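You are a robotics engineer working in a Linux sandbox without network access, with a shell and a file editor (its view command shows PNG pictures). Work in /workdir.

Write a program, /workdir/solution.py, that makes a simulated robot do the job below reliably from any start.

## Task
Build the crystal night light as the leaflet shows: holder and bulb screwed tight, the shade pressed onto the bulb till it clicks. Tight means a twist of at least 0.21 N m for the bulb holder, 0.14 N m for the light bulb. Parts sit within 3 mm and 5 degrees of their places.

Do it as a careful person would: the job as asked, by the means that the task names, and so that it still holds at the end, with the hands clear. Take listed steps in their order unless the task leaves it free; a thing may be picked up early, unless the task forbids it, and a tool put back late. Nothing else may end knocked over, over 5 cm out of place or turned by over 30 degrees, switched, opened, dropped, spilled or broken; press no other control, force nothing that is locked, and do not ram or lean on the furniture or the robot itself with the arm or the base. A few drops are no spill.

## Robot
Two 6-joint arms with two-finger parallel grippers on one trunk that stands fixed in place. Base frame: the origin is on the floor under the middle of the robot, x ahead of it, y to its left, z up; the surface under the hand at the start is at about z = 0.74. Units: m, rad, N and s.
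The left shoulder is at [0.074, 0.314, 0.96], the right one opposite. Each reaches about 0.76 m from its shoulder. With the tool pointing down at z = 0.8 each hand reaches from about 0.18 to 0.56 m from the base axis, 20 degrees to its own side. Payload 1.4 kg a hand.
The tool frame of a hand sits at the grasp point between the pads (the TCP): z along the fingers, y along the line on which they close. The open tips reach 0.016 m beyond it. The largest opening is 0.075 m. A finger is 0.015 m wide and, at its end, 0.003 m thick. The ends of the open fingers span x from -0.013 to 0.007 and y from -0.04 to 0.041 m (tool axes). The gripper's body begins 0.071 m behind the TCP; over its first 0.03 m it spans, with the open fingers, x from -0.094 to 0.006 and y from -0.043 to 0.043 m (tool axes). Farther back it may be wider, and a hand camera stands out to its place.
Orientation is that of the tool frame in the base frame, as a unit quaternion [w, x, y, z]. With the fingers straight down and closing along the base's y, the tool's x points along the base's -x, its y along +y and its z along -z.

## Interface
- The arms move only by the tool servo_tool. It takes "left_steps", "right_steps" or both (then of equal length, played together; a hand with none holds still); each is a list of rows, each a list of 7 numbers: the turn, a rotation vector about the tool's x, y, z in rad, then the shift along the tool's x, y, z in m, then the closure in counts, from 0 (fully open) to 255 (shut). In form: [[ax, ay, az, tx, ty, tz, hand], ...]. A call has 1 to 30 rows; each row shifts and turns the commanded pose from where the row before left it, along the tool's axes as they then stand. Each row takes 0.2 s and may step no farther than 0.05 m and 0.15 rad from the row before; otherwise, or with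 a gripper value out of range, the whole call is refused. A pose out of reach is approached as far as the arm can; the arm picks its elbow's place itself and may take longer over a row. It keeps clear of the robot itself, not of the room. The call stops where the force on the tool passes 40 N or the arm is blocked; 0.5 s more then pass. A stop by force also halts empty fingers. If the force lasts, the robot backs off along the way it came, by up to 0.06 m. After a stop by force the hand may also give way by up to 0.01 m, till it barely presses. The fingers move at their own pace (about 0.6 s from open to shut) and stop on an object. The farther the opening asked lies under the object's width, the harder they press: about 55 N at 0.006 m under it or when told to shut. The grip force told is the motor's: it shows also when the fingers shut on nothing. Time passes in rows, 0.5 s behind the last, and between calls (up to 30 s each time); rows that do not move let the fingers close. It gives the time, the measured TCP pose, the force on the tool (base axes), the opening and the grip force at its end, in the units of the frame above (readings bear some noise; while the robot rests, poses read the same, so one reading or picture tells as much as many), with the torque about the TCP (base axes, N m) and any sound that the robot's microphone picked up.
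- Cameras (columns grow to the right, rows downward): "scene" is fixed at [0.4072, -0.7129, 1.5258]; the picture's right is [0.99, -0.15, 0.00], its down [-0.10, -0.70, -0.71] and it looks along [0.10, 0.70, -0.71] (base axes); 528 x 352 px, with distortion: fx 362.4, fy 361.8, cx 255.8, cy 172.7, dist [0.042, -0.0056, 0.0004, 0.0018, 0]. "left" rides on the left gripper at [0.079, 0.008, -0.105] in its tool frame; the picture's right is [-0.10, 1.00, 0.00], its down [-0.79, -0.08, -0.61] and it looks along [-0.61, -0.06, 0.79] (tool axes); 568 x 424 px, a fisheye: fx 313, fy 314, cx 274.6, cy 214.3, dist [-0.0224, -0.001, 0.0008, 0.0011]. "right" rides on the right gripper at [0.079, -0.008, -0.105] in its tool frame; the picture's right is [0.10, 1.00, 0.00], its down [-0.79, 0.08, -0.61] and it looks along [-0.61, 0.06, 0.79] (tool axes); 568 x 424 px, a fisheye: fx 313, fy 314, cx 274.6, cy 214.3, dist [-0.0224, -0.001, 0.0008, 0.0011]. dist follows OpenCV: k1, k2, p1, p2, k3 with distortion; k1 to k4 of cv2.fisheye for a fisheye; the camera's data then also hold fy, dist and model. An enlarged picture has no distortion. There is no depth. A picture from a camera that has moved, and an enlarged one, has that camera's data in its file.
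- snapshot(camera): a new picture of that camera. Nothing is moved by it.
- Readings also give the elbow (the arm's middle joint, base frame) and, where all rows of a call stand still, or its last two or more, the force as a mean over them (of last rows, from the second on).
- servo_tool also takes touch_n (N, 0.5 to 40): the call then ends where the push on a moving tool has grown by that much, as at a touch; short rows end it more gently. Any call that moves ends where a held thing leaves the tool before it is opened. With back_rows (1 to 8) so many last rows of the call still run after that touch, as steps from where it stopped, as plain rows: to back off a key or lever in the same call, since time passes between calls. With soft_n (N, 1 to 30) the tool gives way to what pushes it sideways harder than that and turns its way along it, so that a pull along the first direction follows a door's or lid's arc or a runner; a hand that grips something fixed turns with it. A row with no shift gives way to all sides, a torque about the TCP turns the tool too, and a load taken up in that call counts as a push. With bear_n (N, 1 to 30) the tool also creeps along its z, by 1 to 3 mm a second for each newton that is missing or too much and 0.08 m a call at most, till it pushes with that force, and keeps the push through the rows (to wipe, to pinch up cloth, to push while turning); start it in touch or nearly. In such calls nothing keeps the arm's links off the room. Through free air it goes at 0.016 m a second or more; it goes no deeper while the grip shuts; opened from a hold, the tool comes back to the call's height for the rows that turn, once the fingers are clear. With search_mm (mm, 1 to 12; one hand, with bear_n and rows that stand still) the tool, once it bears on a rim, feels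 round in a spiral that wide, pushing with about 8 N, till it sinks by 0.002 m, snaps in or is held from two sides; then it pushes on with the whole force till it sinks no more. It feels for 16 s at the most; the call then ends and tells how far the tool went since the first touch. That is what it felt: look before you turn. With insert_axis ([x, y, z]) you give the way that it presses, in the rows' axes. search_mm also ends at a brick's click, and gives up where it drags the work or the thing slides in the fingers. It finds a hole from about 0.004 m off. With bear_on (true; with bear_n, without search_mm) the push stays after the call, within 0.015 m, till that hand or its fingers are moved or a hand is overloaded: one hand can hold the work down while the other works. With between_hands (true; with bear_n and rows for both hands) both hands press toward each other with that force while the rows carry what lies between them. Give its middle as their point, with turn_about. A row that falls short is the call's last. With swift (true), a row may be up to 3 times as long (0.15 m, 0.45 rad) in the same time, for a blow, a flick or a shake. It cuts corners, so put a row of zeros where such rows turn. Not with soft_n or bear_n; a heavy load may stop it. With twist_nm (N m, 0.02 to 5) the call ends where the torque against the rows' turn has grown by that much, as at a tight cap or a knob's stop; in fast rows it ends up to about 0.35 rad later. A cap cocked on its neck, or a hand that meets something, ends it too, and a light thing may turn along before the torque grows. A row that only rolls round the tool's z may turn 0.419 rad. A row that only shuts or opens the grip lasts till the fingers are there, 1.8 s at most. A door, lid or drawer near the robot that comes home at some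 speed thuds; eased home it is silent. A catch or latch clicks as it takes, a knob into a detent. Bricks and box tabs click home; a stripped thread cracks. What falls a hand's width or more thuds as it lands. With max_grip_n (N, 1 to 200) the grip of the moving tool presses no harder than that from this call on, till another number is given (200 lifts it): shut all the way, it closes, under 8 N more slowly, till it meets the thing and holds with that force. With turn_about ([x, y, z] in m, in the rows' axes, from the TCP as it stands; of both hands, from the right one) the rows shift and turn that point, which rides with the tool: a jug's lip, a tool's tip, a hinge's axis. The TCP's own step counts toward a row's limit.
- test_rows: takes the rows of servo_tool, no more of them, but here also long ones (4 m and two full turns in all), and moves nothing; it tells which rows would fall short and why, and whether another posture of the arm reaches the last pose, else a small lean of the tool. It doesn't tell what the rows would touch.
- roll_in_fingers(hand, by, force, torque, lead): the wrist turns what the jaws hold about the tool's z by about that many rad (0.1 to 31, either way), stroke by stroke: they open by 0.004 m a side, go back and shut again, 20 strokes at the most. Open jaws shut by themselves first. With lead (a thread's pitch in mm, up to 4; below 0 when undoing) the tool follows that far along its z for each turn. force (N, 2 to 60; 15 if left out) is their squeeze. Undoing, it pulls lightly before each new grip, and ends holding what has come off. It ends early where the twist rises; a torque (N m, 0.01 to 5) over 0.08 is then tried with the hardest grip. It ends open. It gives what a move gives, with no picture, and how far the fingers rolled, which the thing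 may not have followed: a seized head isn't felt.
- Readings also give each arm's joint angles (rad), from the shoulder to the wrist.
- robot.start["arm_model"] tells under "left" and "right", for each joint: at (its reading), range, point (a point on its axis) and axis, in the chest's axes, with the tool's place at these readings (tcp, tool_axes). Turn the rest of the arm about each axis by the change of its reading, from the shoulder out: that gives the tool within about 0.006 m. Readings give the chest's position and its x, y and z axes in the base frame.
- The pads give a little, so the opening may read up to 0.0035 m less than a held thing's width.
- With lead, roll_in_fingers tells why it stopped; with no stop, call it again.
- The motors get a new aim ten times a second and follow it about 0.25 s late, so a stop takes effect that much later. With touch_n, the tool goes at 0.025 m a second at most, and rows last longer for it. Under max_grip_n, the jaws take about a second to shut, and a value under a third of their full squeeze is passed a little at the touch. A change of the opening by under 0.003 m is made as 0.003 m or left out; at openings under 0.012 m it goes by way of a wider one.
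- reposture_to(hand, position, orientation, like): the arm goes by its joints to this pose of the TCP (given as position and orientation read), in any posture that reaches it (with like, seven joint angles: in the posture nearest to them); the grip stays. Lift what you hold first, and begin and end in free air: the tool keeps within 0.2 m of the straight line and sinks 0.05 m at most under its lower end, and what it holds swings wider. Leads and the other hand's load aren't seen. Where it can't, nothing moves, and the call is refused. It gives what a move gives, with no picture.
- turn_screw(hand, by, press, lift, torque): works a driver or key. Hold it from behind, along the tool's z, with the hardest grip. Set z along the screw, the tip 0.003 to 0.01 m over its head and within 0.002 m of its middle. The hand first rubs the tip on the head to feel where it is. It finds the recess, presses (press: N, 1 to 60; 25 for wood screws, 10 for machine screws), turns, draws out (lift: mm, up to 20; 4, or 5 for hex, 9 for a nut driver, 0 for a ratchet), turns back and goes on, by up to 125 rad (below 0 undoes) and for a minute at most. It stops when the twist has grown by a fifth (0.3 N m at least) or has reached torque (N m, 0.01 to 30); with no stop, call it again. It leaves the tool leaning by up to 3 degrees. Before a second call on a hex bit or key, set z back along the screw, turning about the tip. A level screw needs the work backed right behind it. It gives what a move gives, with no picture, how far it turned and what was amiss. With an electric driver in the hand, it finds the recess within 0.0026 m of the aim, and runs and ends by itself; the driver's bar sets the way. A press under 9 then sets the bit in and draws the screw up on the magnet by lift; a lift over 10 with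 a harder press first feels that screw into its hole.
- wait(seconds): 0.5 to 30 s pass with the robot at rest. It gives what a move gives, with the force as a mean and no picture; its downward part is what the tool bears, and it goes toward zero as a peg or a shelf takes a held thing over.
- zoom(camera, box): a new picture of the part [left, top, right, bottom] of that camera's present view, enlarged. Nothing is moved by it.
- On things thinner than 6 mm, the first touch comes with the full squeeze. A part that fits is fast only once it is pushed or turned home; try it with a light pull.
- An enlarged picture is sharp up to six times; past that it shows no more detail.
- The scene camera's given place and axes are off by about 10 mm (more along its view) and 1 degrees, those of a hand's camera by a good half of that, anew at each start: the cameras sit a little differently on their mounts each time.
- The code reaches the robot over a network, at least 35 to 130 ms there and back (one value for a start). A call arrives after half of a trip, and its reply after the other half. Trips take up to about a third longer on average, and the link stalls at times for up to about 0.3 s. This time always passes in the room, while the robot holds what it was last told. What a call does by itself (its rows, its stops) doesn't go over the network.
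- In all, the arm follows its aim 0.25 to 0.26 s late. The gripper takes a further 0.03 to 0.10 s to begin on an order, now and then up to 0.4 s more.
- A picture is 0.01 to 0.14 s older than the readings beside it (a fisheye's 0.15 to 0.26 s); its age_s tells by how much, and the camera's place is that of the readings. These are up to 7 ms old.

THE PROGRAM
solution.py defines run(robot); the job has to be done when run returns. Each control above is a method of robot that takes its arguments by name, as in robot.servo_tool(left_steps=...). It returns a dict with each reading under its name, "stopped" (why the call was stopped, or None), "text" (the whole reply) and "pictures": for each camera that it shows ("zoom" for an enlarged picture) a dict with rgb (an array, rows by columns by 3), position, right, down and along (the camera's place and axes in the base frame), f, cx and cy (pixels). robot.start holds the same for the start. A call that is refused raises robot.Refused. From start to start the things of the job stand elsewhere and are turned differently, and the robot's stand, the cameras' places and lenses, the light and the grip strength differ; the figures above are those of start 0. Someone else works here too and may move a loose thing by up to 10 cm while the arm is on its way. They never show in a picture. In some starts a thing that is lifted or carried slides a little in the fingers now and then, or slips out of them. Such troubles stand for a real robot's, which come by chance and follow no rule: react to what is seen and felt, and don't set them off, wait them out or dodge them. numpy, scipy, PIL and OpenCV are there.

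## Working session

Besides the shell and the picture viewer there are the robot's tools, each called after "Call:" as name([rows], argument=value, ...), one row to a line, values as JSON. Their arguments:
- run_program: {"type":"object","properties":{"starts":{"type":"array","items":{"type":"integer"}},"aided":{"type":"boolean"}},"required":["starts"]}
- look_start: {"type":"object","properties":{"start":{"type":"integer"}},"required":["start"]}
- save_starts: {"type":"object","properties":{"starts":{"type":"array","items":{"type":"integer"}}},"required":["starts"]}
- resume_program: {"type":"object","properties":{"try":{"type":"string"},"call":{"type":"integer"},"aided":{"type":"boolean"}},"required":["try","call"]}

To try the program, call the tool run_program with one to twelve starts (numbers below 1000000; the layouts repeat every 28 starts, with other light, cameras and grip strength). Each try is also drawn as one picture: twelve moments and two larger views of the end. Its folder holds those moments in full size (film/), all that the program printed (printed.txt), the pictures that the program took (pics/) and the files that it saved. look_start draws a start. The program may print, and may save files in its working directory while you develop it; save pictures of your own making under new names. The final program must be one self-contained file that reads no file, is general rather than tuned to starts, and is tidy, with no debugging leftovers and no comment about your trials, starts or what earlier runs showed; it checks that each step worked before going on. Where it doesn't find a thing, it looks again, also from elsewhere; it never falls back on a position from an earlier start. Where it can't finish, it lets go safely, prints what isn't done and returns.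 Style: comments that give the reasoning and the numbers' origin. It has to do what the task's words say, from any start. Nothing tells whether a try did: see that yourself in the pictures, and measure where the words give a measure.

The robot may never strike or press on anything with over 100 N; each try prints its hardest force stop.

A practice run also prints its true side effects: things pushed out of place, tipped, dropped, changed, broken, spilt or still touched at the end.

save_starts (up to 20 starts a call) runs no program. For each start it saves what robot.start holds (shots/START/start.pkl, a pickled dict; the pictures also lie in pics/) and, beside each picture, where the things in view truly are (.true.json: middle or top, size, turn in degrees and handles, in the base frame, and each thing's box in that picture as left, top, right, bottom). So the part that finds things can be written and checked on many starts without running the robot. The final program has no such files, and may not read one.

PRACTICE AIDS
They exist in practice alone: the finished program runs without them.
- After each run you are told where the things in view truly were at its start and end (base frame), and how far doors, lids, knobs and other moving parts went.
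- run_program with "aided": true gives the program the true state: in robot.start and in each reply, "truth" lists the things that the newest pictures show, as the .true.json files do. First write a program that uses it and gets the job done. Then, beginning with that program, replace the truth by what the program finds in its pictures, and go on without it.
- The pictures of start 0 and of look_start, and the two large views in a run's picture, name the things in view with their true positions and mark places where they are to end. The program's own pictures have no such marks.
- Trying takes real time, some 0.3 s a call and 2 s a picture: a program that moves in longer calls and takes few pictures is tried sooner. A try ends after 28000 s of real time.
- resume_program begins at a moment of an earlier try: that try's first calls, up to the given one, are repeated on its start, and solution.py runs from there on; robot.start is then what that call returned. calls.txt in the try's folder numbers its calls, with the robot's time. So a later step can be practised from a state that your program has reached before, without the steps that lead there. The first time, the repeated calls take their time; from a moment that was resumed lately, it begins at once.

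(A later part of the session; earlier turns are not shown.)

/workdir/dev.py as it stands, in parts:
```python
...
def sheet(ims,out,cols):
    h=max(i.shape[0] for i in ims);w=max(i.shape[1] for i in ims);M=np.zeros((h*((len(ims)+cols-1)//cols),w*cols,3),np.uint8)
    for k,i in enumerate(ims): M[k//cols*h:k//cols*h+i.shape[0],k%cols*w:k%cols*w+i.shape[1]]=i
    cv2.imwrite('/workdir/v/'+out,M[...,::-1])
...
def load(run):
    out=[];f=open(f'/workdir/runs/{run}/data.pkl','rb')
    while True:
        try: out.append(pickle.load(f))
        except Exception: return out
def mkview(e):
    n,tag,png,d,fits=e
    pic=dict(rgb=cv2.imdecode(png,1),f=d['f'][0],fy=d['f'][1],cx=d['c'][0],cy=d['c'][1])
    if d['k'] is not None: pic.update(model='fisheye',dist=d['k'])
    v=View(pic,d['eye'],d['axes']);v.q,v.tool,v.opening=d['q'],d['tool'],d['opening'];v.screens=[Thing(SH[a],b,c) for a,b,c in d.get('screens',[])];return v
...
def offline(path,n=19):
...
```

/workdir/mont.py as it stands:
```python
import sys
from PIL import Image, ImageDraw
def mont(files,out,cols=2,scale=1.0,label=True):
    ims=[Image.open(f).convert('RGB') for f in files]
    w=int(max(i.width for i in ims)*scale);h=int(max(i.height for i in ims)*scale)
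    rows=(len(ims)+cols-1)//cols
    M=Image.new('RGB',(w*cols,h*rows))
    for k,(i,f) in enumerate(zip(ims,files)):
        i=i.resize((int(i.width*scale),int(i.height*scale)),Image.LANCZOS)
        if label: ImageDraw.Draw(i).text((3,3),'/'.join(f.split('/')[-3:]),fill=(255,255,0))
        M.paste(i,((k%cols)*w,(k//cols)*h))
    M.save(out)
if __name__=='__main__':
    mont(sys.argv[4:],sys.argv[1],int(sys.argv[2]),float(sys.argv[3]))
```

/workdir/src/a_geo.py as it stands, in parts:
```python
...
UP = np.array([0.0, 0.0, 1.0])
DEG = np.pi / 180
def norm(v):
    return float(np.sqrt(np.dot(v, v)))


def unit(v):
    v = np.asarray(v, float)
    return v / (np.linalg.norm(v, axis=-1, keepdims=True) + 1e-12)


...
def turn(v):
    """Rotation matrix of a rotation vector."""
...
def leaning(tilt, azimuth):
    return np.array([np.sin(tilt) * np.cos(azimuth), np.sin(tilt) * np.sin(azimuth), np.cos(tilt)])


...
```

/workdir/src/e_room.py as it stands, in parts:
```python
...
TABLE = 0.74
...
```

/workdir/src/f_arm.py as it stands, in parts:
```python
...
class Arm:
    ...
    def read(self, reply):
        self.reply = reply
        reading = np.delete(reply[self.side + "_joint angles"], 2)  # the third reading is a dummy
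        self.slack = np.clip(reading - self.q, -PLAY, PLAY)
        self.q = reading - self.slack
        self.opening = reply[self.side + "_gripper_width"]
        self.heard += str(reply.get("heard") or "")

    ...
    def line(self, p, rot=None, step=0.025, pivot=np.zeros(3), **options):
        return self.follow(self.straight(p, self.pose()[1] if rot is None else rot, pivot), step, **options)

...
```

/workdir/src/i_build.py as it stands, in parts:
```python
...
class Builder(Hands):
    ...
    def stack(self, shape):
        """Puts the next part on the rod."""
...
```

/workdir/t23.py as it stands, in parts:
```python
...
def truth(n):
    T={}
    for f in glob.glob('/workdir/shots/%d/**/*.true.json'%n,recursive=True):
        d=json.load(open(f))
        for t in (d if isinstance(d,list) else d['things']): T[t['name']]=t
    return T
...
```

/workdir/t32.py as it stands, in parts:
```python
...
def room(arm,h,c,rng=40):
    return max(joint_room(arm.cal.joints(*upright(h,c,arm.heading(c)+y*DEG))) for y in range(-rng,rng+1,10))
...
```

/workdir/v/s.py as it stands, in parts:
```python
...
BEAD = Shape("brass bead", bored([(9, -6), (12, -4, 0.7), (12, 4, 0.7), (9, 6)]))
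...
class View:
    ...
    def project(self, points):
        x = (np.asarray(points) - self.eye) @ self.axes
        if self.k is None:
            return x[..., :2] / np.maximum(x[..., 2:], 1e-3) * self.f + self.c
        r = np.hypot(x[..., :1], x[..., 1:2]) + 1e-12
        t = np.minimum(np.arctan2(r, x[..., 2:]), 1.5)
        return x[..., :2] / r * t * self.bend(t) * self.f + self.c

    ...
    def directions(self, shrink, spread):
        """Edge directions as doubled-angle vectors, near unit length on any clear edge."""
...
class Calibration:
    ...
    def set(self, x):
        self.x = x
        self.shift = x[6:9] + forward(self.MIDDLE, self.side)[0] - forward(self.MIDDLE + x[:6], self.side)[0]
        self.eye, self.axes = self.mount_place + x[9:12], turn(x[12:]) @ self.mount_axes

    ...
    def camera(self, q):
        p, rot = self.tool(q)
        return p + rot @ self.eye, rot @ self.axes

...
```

```bash
cd /workdir && sed -n '/STEP 10/,$p' runs/039_start88/log.txt | cut -c1-190 | grep -v "press \|TRUTH t bulb" | head -50; sed -n '321,345p' runs/039_start86/log.txt | cut -c1-170
```

```text
940 ##### STEP 10 call 621 cpu 54
954 #207 pshade 0.79/1.00 inspect [-5.9 -3.6  0.9] 0.3743 0.8002
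954   margin 0.6877 [0.79, 0.1] 0.3743
954 === grasp small lampshade right  2.195 (40, np.int64(2)) 40
954    TRUTH pshade [ 399 -266  795] t0 y106;
956 #208 pshade 0.81/0.75 measure [11.2  2.8 -0.6] 1.439
957 #209 pshade 0.80/0.77 measure [ 0.4  0.1 -0.8] 0.1809
959 #210 pshade 0.82/0.82 measure [-0.3  0.2 -0.8] 0.2367
968 at grasp 2.635 8 [-1.7 -0.5 -2.2]
970 gripped 0.0139 26.4
971 #211 pshade 0.85/0.97 hold [1.5 0.3 1.1] 0.657 [23.5  0.3 42.4] 38.49 -0.5176
983 #212 pshade 0.81/0.97 hold [-0.   0.  -0.3] 0.2497 [23.5  0.3 42.1] 38.29 -0.3673
983 #213 holder 0.74/0.95 measure [-1.9  8.6 -0.1] 0.5949
983 #214 pshade 0.79/1.00 shade [ 0.7  6.9 71.2] [-0.4  1.2]
985 #215 pshade 0.82/0.97 hold [ 0.  -0.1  0.1] 0.06515 [23.5  0.3 42.2] 38.34 -0.3299
985 #216 holder 0.77/0.94 measure [-0.1  0.2  0.1] 0.5624
985 #217 pshade 0.75/1.00 shade [-0.2 -3.1 34.6] [-0.5  1.6]
992 #218 pshade 0.83/0.97 hold [-0. -0. -0.] 0.05348 [23.5  0.3 42.2] 38.33 -0.2786
992 #219 holder 0.78/0.94 measure [ 0.1 -0.2 -0.2] 0.624
992 #220 pshade 0.84/1.00 shade [-0.5 -1.9  8.4] [-0.3  1.5]
994   lower 0.008 [-0.8 -0.   1.1]
997   lower 0.006 [-0.9 -0.4 -0.9]
997   lower 0.004 [-0.9 -0.4  1.1]
1000   lower 0.002 [-0.6 -0.4  1.2]
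1004   lower 0 [0.2 0.7 1.6]
1009   lower -0.002 [ 0.2 -0.4  3.3]
  HEARD snap
1023 #221 pshade 0.87/1.00 on lamp [ 0.7 -1.   2.2]
1024 #222 holder 0.70/0.81 measure [ 3.7 -9.9 -1.9] 0.1489
1024 #223 pshade 0.85/1.00 shade [-3.9  9.4  2.3] [0.  0.3]
1024 TROUBLE the shade is not square on the bulb
1030 #224 pshade 0.79/0.89 measure [-6.1  0.3 -1.7] 1.39
1032 #225 pshade 0.85/0.98 measure [1.9 0.6 1.3] 1.898
1050 #226 holder 0.86/0.55 measure [0.4 8.2 2.4] 0.7338
1050 #227 pshade 0.83/1.00 shade [-0.2  0.4  0.1] [0.  0.4]
1055 END ['t foot', 'collar', 'l ball', 's bead', 'l ball', 'p dish', 'sleeve', 'holder', 't bulb', 'pshade'] cpu 59
712 TROUBLE the light bulb is not where it was
712 #163 t bulb 0.87/0.89 on lamp [ 0.2 -1.4 13.3]
714 #164 t bulb 0.87/0.89 on lamp [-0.4 -2.  13.2]
716 #165 t bulb 0.69/0.96 on lamp [ 2.1 -0.7 15.2]
720 #166 t bulb 0.85/0.89 on lamp [-0.4 -1.3 12.7]
722 #167 t bulb 0.88/0.83 on lamp [ 1.2 -1.3 14.1]
722 LOCATE light bulb
744 #175 t bulb 0.63/1.00 new [ 627.8 -217.5  784.3] 69.4 23.34 0.6614 0.56
748 #178 t bulb 0.59/1.00 inspect [-7.7  1.9 12.8] 66.99 2.844
748   margin 0.2669 [0.59, 0.33] 66.99
748 === grasp light bulb right shift 2.191 (-45, np.int64(0)) 22.03
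748    TRUTH t bulb [343   1 988] t0 y106;
750 #179 t bulb 0.62/1.00 measure [ 5.  -0.8 -6.5] 4.565
752 #180 t bulb 0.74/1.00 measure [-2.7  0.9  1.3] 1.828
753 #181 t bulb 0.96/1.00 measure [-5.1 -0.4  0.5] 3.224
756 at grasp 0.558 2 [ 0.5 -0.  -0.3]
760 gripped 0 6.2
760 TROUBLE the light bulb is not squarely between the fingers
770 #183 t bulb 0.64/1.00 inspect [13.  -0.6 -7.1] 68.1 2.536
770   margin 0.2491 [0.64, 0.39] 68.1
770 === grasp light bulb right shift 2.191 (-45, np.int64(0)) 23.1
770    TRUTH t bulb [343   1 988] t0 y106;
772 #184 t bulb 0.58/1.00 measure [ 1.6  5.7 -0.7] 3.854
774 #185 t bulb 0.55/1.00 measure [-2.7 -3.9 -4.1] 4.171
775 #186 t bulb 0.56/1.00 measure [ 1.  -1.8  0.3] 4.939
```

```bash
cd /workdir && cat t23.py | head -20; python3 - <<'E'
import json,glob
d=json.load(open(glob.glob('/workdir/shots/0/pics/*scene*.true.json')[0] if glob.glob('/workdir/shots/0/pics/*scene*.true.json') else glob.glob('/workdir/shots/0/*scene*.true.json')[0]))
T=d if isinstance(d,list) else d.get('things',d)
for t in T: print({k:v for k,v in t.items() if k!='box'})
E
```

```text
from dev import *
import json
def truth(n):
    T={}
    for f in glob.glob('/workdir/shots/%d/**/*.true.json'%n,recursive=True):
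        d=json.load(open(f))
        for t in (d if isinstance(d,list) else d['things']): T[t['name']]=t
    return T
if __name__=='__main__':
  ims=[]
  for n in range(20):
    T=truth(n);k=280;im=np.full((int(.8*k),int(1.25*k),3),235,np.uint8)
    px=lambda p:(int((.65-p[1])*k*16),int((.9-p[0])*k*16))
    for nm,t in sorted(T.items(),key=lambda x:'board' not in x[0]):
        c=np.array(t['centre'])
        if nm in SH:
            col={'foot':(120,70,20),'llar':(90,50,0),'ball':(0,160,160),'bead':(220,170,0),'dish':(220,170,0),'eeve':(230,120,110),'lder':(0,0,0),'bulb':(255,0,255),'hade':(190,180,120)}[nm[-4:]]
            cv2.circle(im,px(c),int(SH[nm].radius*k*16),col,-1,cv2.LINE_AA,4)
            if t['tilt']>4 and SH[nm] not in (HOLDER,):cv2.putText(im,'%d'%t['tilt'],(px(c)[0]//16+5,px(c)[1]//16),0,.33,(255,0,0),1,cv2.LINE_AA)
        else:
{'name': 'night light foot', 'centre': [0.462, 0.001, 0.838], 'size': [0.104, 0.104, 0.196], 'yaw': -28.0, 'tilt': 0, 'foot_top_z': [0.74, 0.936]}
{'name': 'bronze collar', 'centre': [0.309, 0.271, 0.746], 'size': [0.034, 0.034, 0.012], 'yaw': 84.0, 'tilt': 0, 'foot_top_z': [0.74, 0.752]}
{'name': 'large crystal ball', 'centre': [0.505, 0.295, 0.769], 'size': [0.046, 0.046, 0.042], 'yaw': 93.0, 'tilt': 0, 'foot_top_z': [0.748, 0.79]}
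{'name': 'brass bead', 'centre': [0.348, 0.17, 0.75], 'size': [0.024, 0.024, 0.012], 'yaw': -96.0, 'tilt': 32, 'foot_top_z': [0.738, 0.761]}
{'name': 'small crystal ball', 'centre': [0.567, 0.428, 0.758], 'size': [0.037, 0.037, 0.033], 'yaw': 89.0, 'tilt': 59, 'foot_top_z': [0.732, 0.785]}
{'name': 'drip dish', 'centre': [0.594, 0.269, 0.759], 'size': [0.068, 0.068, 0.022], 'yaw': 88.0, 'tilt': 0, 'foot_top_z': [0.748, 0.77]}
{'name': 'candle sleeve', 'centre': [0.459, 0.206, 0.767], 'size': [0.022, 0.022, 0.038], 'yaw': 9.0, 'tilt': 0, 'foot_top_z': [0.748, 0.786]}
{'name': 'bulb holder', 'centre': [0.406, -0.357, 0.763], 'size': [0.03, 0.03, 0.038], 'yaw': 60.0, 'tilt': 90, 'foot_top_z': [0.748, 0.778]}
{'name': 'light bulb', 'centre': [0.481, -0.183, 0.756], 'size': [0.042, 0.04, 0.07], 'yaw': -77.0, 'tilt': 73, 'foot_top_z': [0.727, 0.785]}
{'name': 'small lampshade', 'centre': [0.529, -0.346, 0.795], 'size': [0.123, 0.123, 0.094], 'yaw': -84.0, 'tilt': 0, 'foot_top_z': [0.748, 0.842]}
{'name': 'lampshade board', 'centre': [0.458, -0.345, 0.751], 'size': [0.24, 0.26, 0.022], 'yaw': -97.0, 'tilt': 0, 'foot_top_z': [0.74, 0.762]}
{'name': 'folded blue t-shirt', 'centre': [0.465, -0.76, 0.771], 'size': [0.189, 0.229, 0.021], 'yaw': -89.0, 'tilt': 0, 'foot_top_z': [0.761, 0.782]}
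{'name': 'folded blue t-shirt', 'centre': [0.475, -0.756, 0.75], 'size': [0.189, 0.229, 0.021], 'yaw': -91.0, 'tilt': 0, 'foot_top_z': [0.738, 0.762]}
{'name': 'crystal ball board', 'centre': [0.495, 0.247, 0.749], 'size': [0.24, 0.26, 0.018], 'yaw': -96.0, 'tilt': 0, 'foot_top_z': [0.74, 0.758]}
```

```bash
cd /workdir && python3 mont.py v/a.png 4 0.6 runs/039_start86/d175.jpg runs/039_start86/d178.jpg runs/039_start86/d181.jpg runs/039_start88/d222.jpg
```

```text
(no output)
```

View /workdir/v/a.png

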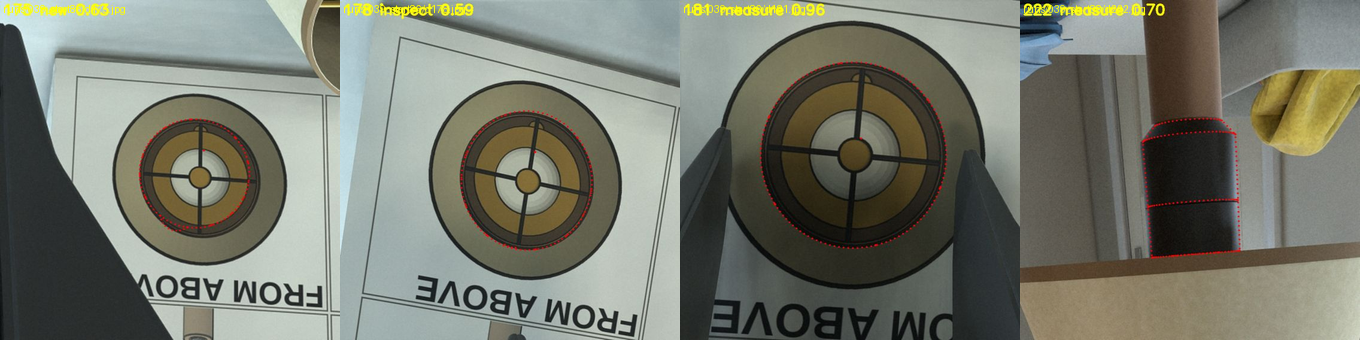

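```bash
cd /workdir && python3 - <<'E'
from t23 import *
for n in range(20):
    T=truth(n)
    k=[k for k in T if 'leaf' in k or 'instruc' in k or 'stand' in k]
    b=[T[x] for x in T if 'board' in x]
    for x in k:
        t=T[x];print(n,x,t['centre'],t['size'],t['yaw'],t['tilt'],t['foot_top_z'],'|',[ (q['centre'][:2],q['yaw']) for q in b])
print(set(k for n in range(20) for k in truth(n)))
E
grep -n "scan" runs/039_start86/log.txt | head -3; python3 - <<'E'
import os;os.chdir('/workdir')
from dev import *
D=load('039_start86');print([e[0] for e in D if e[1]=='scan'][:16])
E
```

```text
4 night light leaflet [0.697, 0.148, 0.873] [0.42, 0.193, 0.265] -77.0 0 [0.74, 1.005] | [([0.341, 0.368], -92.0), ([0.367, -0.184], -78.0)]
6 night light leaflet [0.689, 0.156, 0.873] [0.42, 0.193, 0.265] -74.0 0 [0.74, 1.005] | [([0.366, 0.341], -93.0), ([0.322, -0.19], -77.0)]
9 night light leaflet [0.703, -0.006, 0.873] [0.42, 0.193, 0.265] -87.0 0 [0.74, 1.005] | [([0.344, 0.202], -90.0), ([0.35, -0.37], -90.0)]
18 night light leaflet [0.711, -0.081, 0.873] [0.42, 0.193, 0.265] -102.0 0 [0.74, 1.005] | [([0.35, 0.23], -96.0), ([0.36, -0.294], -66.0)]
{'drip dish', 'brass bead', 'candle sleeve', 'lampshade board', 'bulb holder', 'small crystal ball', 'bronze collar', 'light bulb', 'crystal ball board', 'night light leaflet', 'folded blue t-shirt', 'small lampshade', 'large crystal ball', 'night light foot'}
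[8, 12, 14, 17, 19, 21, 23, 31, 34, 35, 37, 38, 39, 42, 46, 59]
```

```bash
cd /workdir && python3 mont.py v/a.png 3 0.8 runs/039_start86/d012.jpg runs/039_start86/d021.jpg runs/039_start86/d023.jpg runs/039_start86/d034.jpg runs/039_start86/d039.jpg runs/039_start86/d042.jpg
```

```text
(no output)
```

View /workdir/v/a.png

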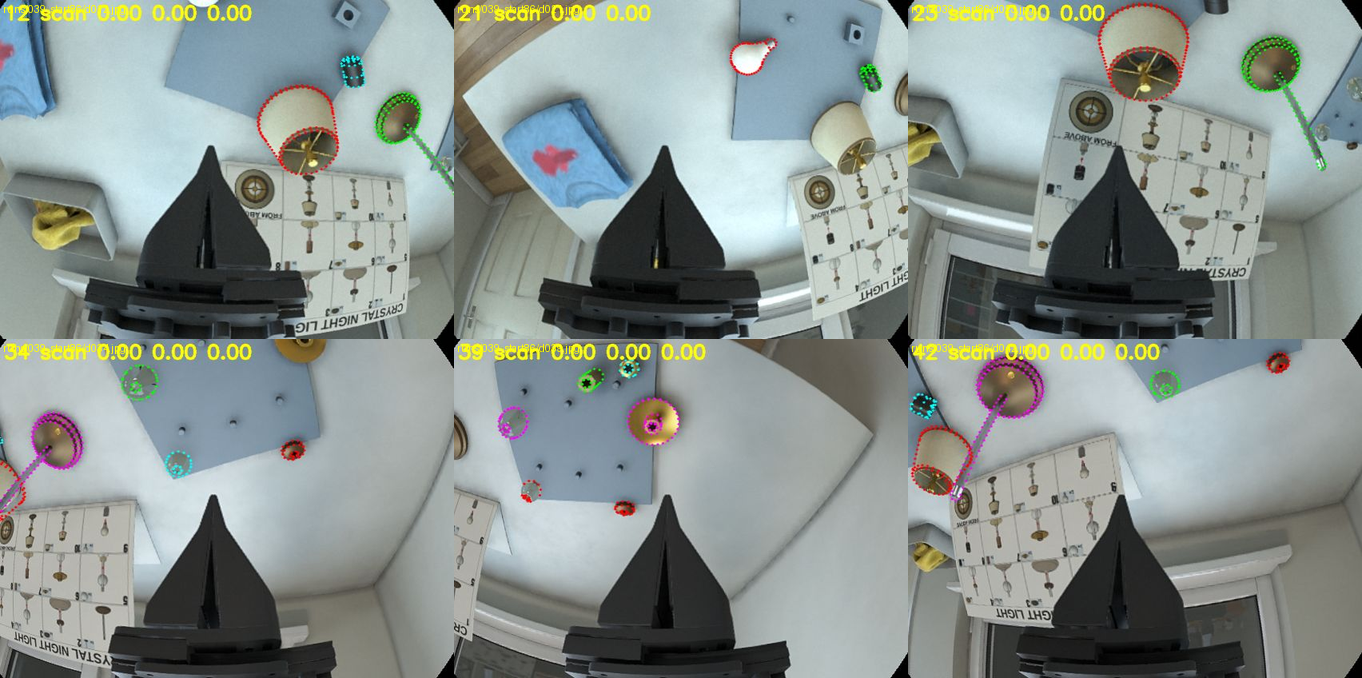

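```bash
cd /workdir && cat > t45.py <<'E'
from t23 import *
def views(run):
    D=load(run);return [mkview(e) for e in D if e[1]=='scan']
if __name__=='__main__':
  ims=[]
  for n,run in ((4,'039_start88'),(9,'039_start93')):
    t=truth(n)['night light leaflet'];yaw=(t['yaw']+90)*DEG;R=turn(UP*yaw);c=np.array(t['centre']);c[2]=TABLE
    j=offline(run+'/state2');V=views(run)[:14]
    a,b=np.meshgrid(np.arange(.25,-.25,-.001),np.arange(.31,-.02,-.001))
    P=c+np.stack([-.0965+b*np.sin(20*DEG),a,b*np.cos(20*DEG)],-1)@R.T
    for k in (6,13):
        v=V[min(k,len(V)-1)];arm=j.right if v.eye[1]<0 else j.left;v.eye,v.axes=arm.cal.camera(v.q)
        im=cv2.remap(v.rgb,v.project(P).astype(np.float32),None,cv2.INTER_LINEAR).astype(np.uint8)
        for x in range(50,500,50): cv2.line(im,(x,320),(x,330),(255,0,0),1)
        for y in range(10,330,50): cv2.line(im,(0,y),(10,y),(255,0,0),1)
        ims.append(im)
  sheet(ims,'a.png',2)
E
python3 t45.py
```

```text
(no output)
```

View /workdir/v/a.png

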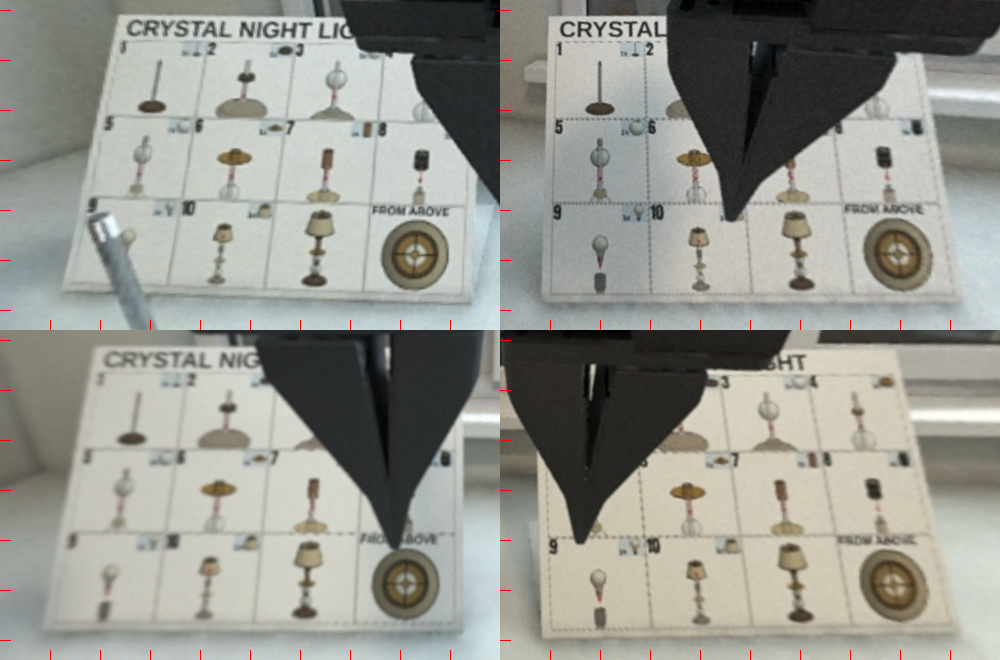

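```bash
cd /workdir && sed -i 's/20\*DEG/27*DEG/g' t45.py && python3 t45.py
```

```text
(no output)
```

View /workdir/v/a.png

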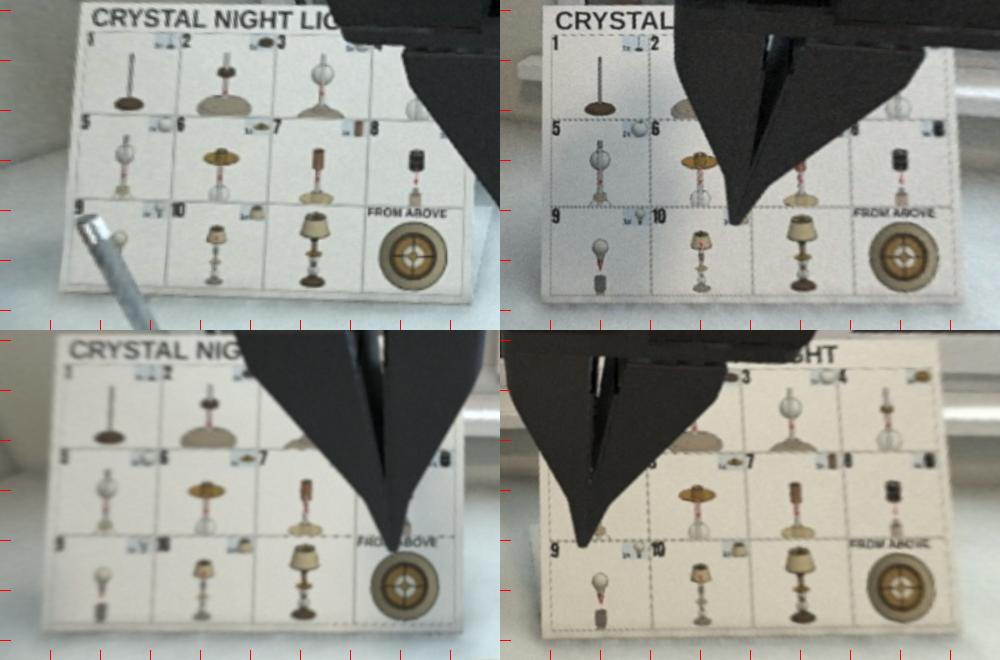

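```bash
cd /workdir && cat > t46.py <<'E'
from t45 import *
def find_leaflet(views):
    slope, side = leaning(28 * DEG, 0), np.array([0, 1.0, 0])
    rules = np.array([(y * side + s * slope, side) for y in np.linspace(-0.19, 0.19, 8) for s in (0.003, 0.094, 0.182, 0.268)]
                     + [(y * side + s * slope, slope) for y in np.linspace(-0.206, 0.206, 5) for s in np.linspace(0.03, 0.25, 6)])
    feet = np.stack(np.meshgrid(np.arange(0.5, 0.8, 0.008), np.arange(-0.28, 0.28, 0.008), [TABLE]), -1).reshape(-1, 1, 3)
    found=[]
    for yaw in np.arange(-24, 25, 2) * DEG:
        points, ways = np.moveaxis(rules @ turn(UP * yaw).T, 1, 0)
        score = 0
        for view in views:
            u = view.project(feet + points)
            x, y = np.moveaxis(unit(view.project(feet + points + 1e-3 * ways) - u), 2, 0)
            field = cv2.remap(view.directions(2, 2.0), (u / 2).astype(np.float32), None, cv2.INTER_LINEAR)
            score = score + np.mean(field[..., 0] * (y * y - x * x) - field[..., 1] * 2 * x * y, 1)
        found+=[(score[k],feet[k,0],yaw) for k in np.argsort(-score)[:60]]
    found.sort(key=lambda f:-f[0]);b=found[0]
    return b,next(f for f in found if norm(f[1]-b[1])>.04)
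for run in sys.argv[1:]:
    V=[v for v in views(run)[:14] if v.eye[1]<0][:7]
    try: cal=offline(run+'/state2').right.cal
    except Exception as e: cal=None
    if cal is None:
        V=V[2:]
    else:
        for v in V: v.eye,v.axes=cal.camera(v.q)
    t0=time.time();b,c=find_leaflet(V);n=int(run.split('start')[1])%28;t=truth(n).get('night light leaflet')
    print(run,n,len(V),'%.2f'%b[0],b[1][:2]*1000,'%.0f'%(b[2]/DEG),'| next %.2f'%c[0],(c[1]-b[1])[:2]*1000,'%.1fs'%(time.time()-t0),(np.array(t['centre'])-.0965*leaning(np.pi/2,(t['yaw']+90)*DEG))[:2]*1000 if t else '',t['yaw']+90 if t else '',flush=True)
E
python3 t46.py $(cd runs; ls -d 039* 037*)
```

```text
Traceback (most recent call last):
  File "/workdir/t46.py", line 27, in <module>
    t0=time.time();b,c=find_leaflet(V);n=int(run.split('start')[1])%28;t=truth(n).get('night light leaflet')
                       ~~~~~~~~~~~~^^^
  File "/workdir/t46.py", line 16, in find_leaflet
    found+=[(score[k],feet[k,0],yaw) for k in np.argsort(-score)[:60]]
             ~~~~~^^^
TypeError: 'int' object is not subscriptable
```

```bash
cd /workdir && ls runs/037_start56 | grep -v '^d[0-9]'; python3 - <<'E'
from dev import *
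D=load('037_start56');print([(e[0],e[1]) for e in D][:50])
E
python3 t46.py $(cd runs; ls -d 039*)
```

```text
calls.txt
data.pkl
film
film.png
log.txt
moves.pkl
pics
printed.txt
solution.py
truth.pkl
[((0, 'tip', array([137,  80,  78, ...,  66,  96, 130], shape=(452900,), dtype=uint8), {'f': array([1085.7, 1085.7]), 'c': array([614.8, 370.4]), 'k': None, 'eye': array([ 0.18, -0.31,  1.09]), 'axes': array([[-0.1 ,  0.79,  0.61],
       [ 1.  ,  0.08,  0.06],
       [-0.  ,  0.61, -0.79]]), 'q': array([ 0.  , -0.1 ,  1.88,  1.36,  1.57,  0.  ]), 'tool': None, 'opening': 0.075}, [('fingertip', array([ 0.26, -0.34,  0.98]), array([-0.01, -0.  ,  1.  ]), 0.9605823906896375)]), (1, 'tip', array([137,  80,  78, ...,  66,  96, 130], shape=(450079,), dtype=uint8), {'f': array([1141.3, 1141.3]), 'c': array([-45.6, 314.4]), 'k': None, 'eye': array([ 0.18, -0.31,  1.09]), 'axes': array([[-0.1 ,  0.79,  0.61],
       [ 1.  ,  0.08,  0.06],
       [-0.  ,  0.61, -0.79]]), 'q': array([ 0.  , -0.1 ,  1.88,  1.36,  1.57,  0.  ]), 'tool': None, 'opening': 0.075}, [('fingertip', array([ 0.26, -0.26,  0.97]), array([-0.01, -0.01,  1.  ]), 0.9774406318732262)]))]
039_start84 0 7 1.10 [ 732. -112.] 14 | next 0.90 [-32.  96.] 5.9s  
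039_start85 1 7 1.28 [660. -88.] -8 | next 1.10 [ -16. -104.] 5.6s  
039_start86 2 7 1.26 [604. -64.] 0 | next 1.14 [   0. -104.] 4.5s  
039_start88 4 7 1.02 [620. 120.] 8 | next 0.93 [  16. -104.] 4.6s [602.97 126.29] 13.0
039_start89 5 7 1.26 [628.   0.] -2 | next 1.17 [  -8. -104.] 4.5s  
039_start93 9 7 1.08 [612. -16.] 2 | next 0.92 [  0. -96.] 4.5s [606.63 -11.05] 3.0
```

```bash
cd /workdir && python3 - <<'E'
s=open('t46.py').read()
s=s.replace("for s in np.linspace(0.03, 0.25, 6)])","for s in np.linspace(0.03, 0.25, 6)]\n        +[((0.035*np.cos(a)-0.152)*side+(0.035*np.sin(a)+0.046)*slope,np.cos(a)*slope-np.sin(a)*side) for a in np.arange(12)*30*DEG])")
s=s[:s.index('for run in sys')]+'''
for run in sys.argv[1:]:
    V=views(run)[:14];j=offline(run+'/state2')
    R=[v for v in V[:7] if v.eye[1]<0];L=[v for v in V[len(R):] if v.eye[1]>0][:7]
    for v in R: v.eye,v.axes=j.right.cal.camera(v.q)
    for v in L: v.eye,v.axes=j.left.cal.camera(v.q)
    n=int(run.split('start')[1])%28;t=truth(n).get('night light leaflet')
    for V in (R,L,R+L):
        t0=time.time();b,c=find_leaflet(V)
        print(run,n,len(V),'%.2f'%b[0],b[1][:2]*1000,'%.0f'%(b[2]/DEG),'| next %.2f'%c[0],(c[1]-b[1])[:2]*1000,'%.1fs'%(time.time()-t0),(np.array(t['centre'])-.0965*leaning(np.pi/2,(t['yaw']+90)*DEG))[:2]*1000 if t else '',t['yaw']+90 if t else '',flush=True)
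'''
open('t46.py','w').write(s)
E
python3 t46.py $(cd runs; ls -d 039*)
```

```text
039_start84 0 7 1.46 [ 732. -104.] 12 | next 0.80 [-32.  88.] 5.8s  
039_start84 0 7 0.82 [ 724. -104.] 16 | next 0.68 [-48. 144.] 5.8s  
039_start84 0 14 2.22 [ 732. -112.] 16 | next 1.35 [-24. 104.] 11.3s  
039_start85 1 7 1.66 [660. -88.] -8 | next 0.97 [ -16. -104.] 5.2s  
039_start85 1 7 0.87 [652. -88.] -4 | next 0.76 [  8. 104.] 6.0s  
039_start85 1 14 2.47 [660. -88.] -6 | next 1.54 [ 8. 96.] 11.7s  
039_start86 2 7 1.76 [604. -64.] 0 | next 0.98 [   0. -104.] 5.3s  
039_start86 2 7 0.96 [604. -72.] 2 | next 0.79 [-16. 216.] 5.3s  
039_start86 2 14 2.68 [604. -64.] 0 | next 1.38 [ 0. 96.] 10.7s  
039_start88 4 7 1.56 [620. 120.] 8 | next 1.06 [-32. -24.] 5.6s [602.97 126.29] 13.0
039_start88 4 7 1.55 [604. 120.] 14 | next 1.03 [-24. 104.] 5.3s [602.97 126.29] 13.0
039_start88 4 14 2.95 [612. 120.] 12 | next 1.61 [40. 16.] 10.7s [602.97 126.29] 13.0
039_start89 5 7 1.73 [628.   0.] 0 | next 0.99 [  -8. -104.] 5.3s  
039_start89 5 7 1.20 [620.   0.] 4 | next 0.83 [ -8. 104.] 5.7s  
039_start89 5 14 2.77 [620.  -8.] 4 | next 1.60 [ -8. 104.] 11.0s  
039_start93 9 7 1.59 [620.  -8.] 0 | next 0.96 [-40. -16.] 5.6s [606.63 -11.05] 3.0
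039_start93 9 7 1.10 [612. -16.] 4 | next 0.88 [-24. 208.] 5.7s [606.63 -11.05] 3.0
039_start93 9 14 2.60 [612. -16.] 4 | next 1.54 [ -8. 104.] 11.3s [606.63 -11.05] 3.0
```

```bash
cd /workdir && grep -n "" runs/039_start93/log.txt | sed -n '50,85p' | cut -c1-150; python3 - <<'E'
from dev import *
D=load('039_start93');S=[e for e in D if e[1]=='scan' and e[0]>56];print([e[0] for e in S][:14])
j=offline('039_start93/state2');c=j.room.things[BEAD].centre
ims=[]
for e in S[:8]:
    v=mkview(e);u=v.project(c);ims.append(cv2.warpAffine(v.rgb.astype(np.uint8),np.float32([[2.2,0,170-2.2*u[0]],[0,2.2,150-2.2*u[1]]]),(340,300),flags=cv2.INTER_CUBIC))
sheet(ims,'a.png',4)
E
```

```text
50:93 === grasp bronze collar left  1.126 (40, np.int64(2)) 40
51:93    TRUTH collar [461 168 754] t0 y0;
52:96 #53 collar 0.93/1.00 measure [ 0.7 -0.4  1.6] 0.6719
53:98 #54 collar 0.94/1.00 measure [-0.2 -0.3  0.3] 0.1686
54:100 #55 collar 0.93/1.00 measure [-0.8  0.1  0. ] 0.09843
55:109 at grasp 1.753 8 [ 1.7 -1.1  0.9]
56:111 gripped 0.0328 10.3
57:113 #56 collar 0.95/0.91 hold [ 3.2 -0.1  0. ] 0.1813 [ 4.6 -0.1  9.8] 40.96 -0.008106
58:113 way 0.1932 0 0.002
59:  STOP stopped in row 7 (left hand): the held thing left the tool; the commanded pose is now the measured one
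60:116 TROUBLE the bronze collar is not where it was
61:116 LOCATE bronze collar
62:133 #63 collar 0.32/1.00 new [348.8 -68.3 742. ] 24.94 -14.62 0.6262 0.56
63:158 #73 collar 0.34/1.00 new [725.1 -14.2 740.3] 175.4 -10.65 0.6473 0.56
64:166 #77 collar 0.47/1.00 new [724.2 -30.1 744.9] 85.59 -16.51 0.6084 0.56
65:174 TROUBLE the bronze collar can't be found
66:174 LOCATE bronze collar
67:183 #84 collar 0.36/1.00 new [368.6 -80.6 737.1] 94.09 -24.04 0.7125 0.56
68:  STOP stopped in row 9 (left hand): the arm was blocked; the commanded pose is now the measured one
69:203 TROUBLE the left arm was stopped: stopped in row 9 (left hand): the arm was blocked; the commanded pose is now the measured one
70:203 LOCATE bronze collar
71:211 #95 collar 0.35/1.00 new [368.6 -81.1 737. ] 94.38 -24.15 0.694 0.56
72:237 #105 collar 0.35/1.00 new [448.8  58.  738.1] 90.71 -18.43 0.5754 0.56
73:244 #109 collar 0.29/1.00 new [ 288.2 -110.5  750.7] 89.55 -10.35 0.5852 0.56
74:248 #111 collar 0.35/1.00 new [725.6 -13.2 742.7] 2.671 -8.076 0.6502 0.56
75:248 #112 collar 0.38/1.00 new [702.1 102.4 739.3] 92.16 -21.79 0.5611 0.56
76:256 #116 collar 0.47/1.00 new [708.2 -33.7 758.9] 26.84 1.897 0.606 0.56
77:263 TROUBLE the bronze collar can't be found
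78:263 LOCATE bronze collar
79:273 #123 collar 0.37/0.65 new [364.9 -87.6 744.7] 90.47 -16.33 0.693 0.56
80:  STOP stopped in row 9 (left hand): the arm was blocked; the commanded pose is now the measured one
81:293 TROUBLE the left arm was stopped: stopped in row 9 (left hand): the arm was blocked; the commanded pose is now the measured one
82:293 LOCATE bronze collar
83:  STOP stopped in row 9 (left hand): the arm was blocked; the commanded pose is now the measured one
84:322 TROUBLE the left arm was stopped: stopped in row 9 (left hand): the arm was blocked; the commanded pose is now the measured one
85:322 LOCATE bronze collar
[57, 58, 59, 60, 61, 62, 64, 65, 66, 67, 68, 69, 70, 71]
```

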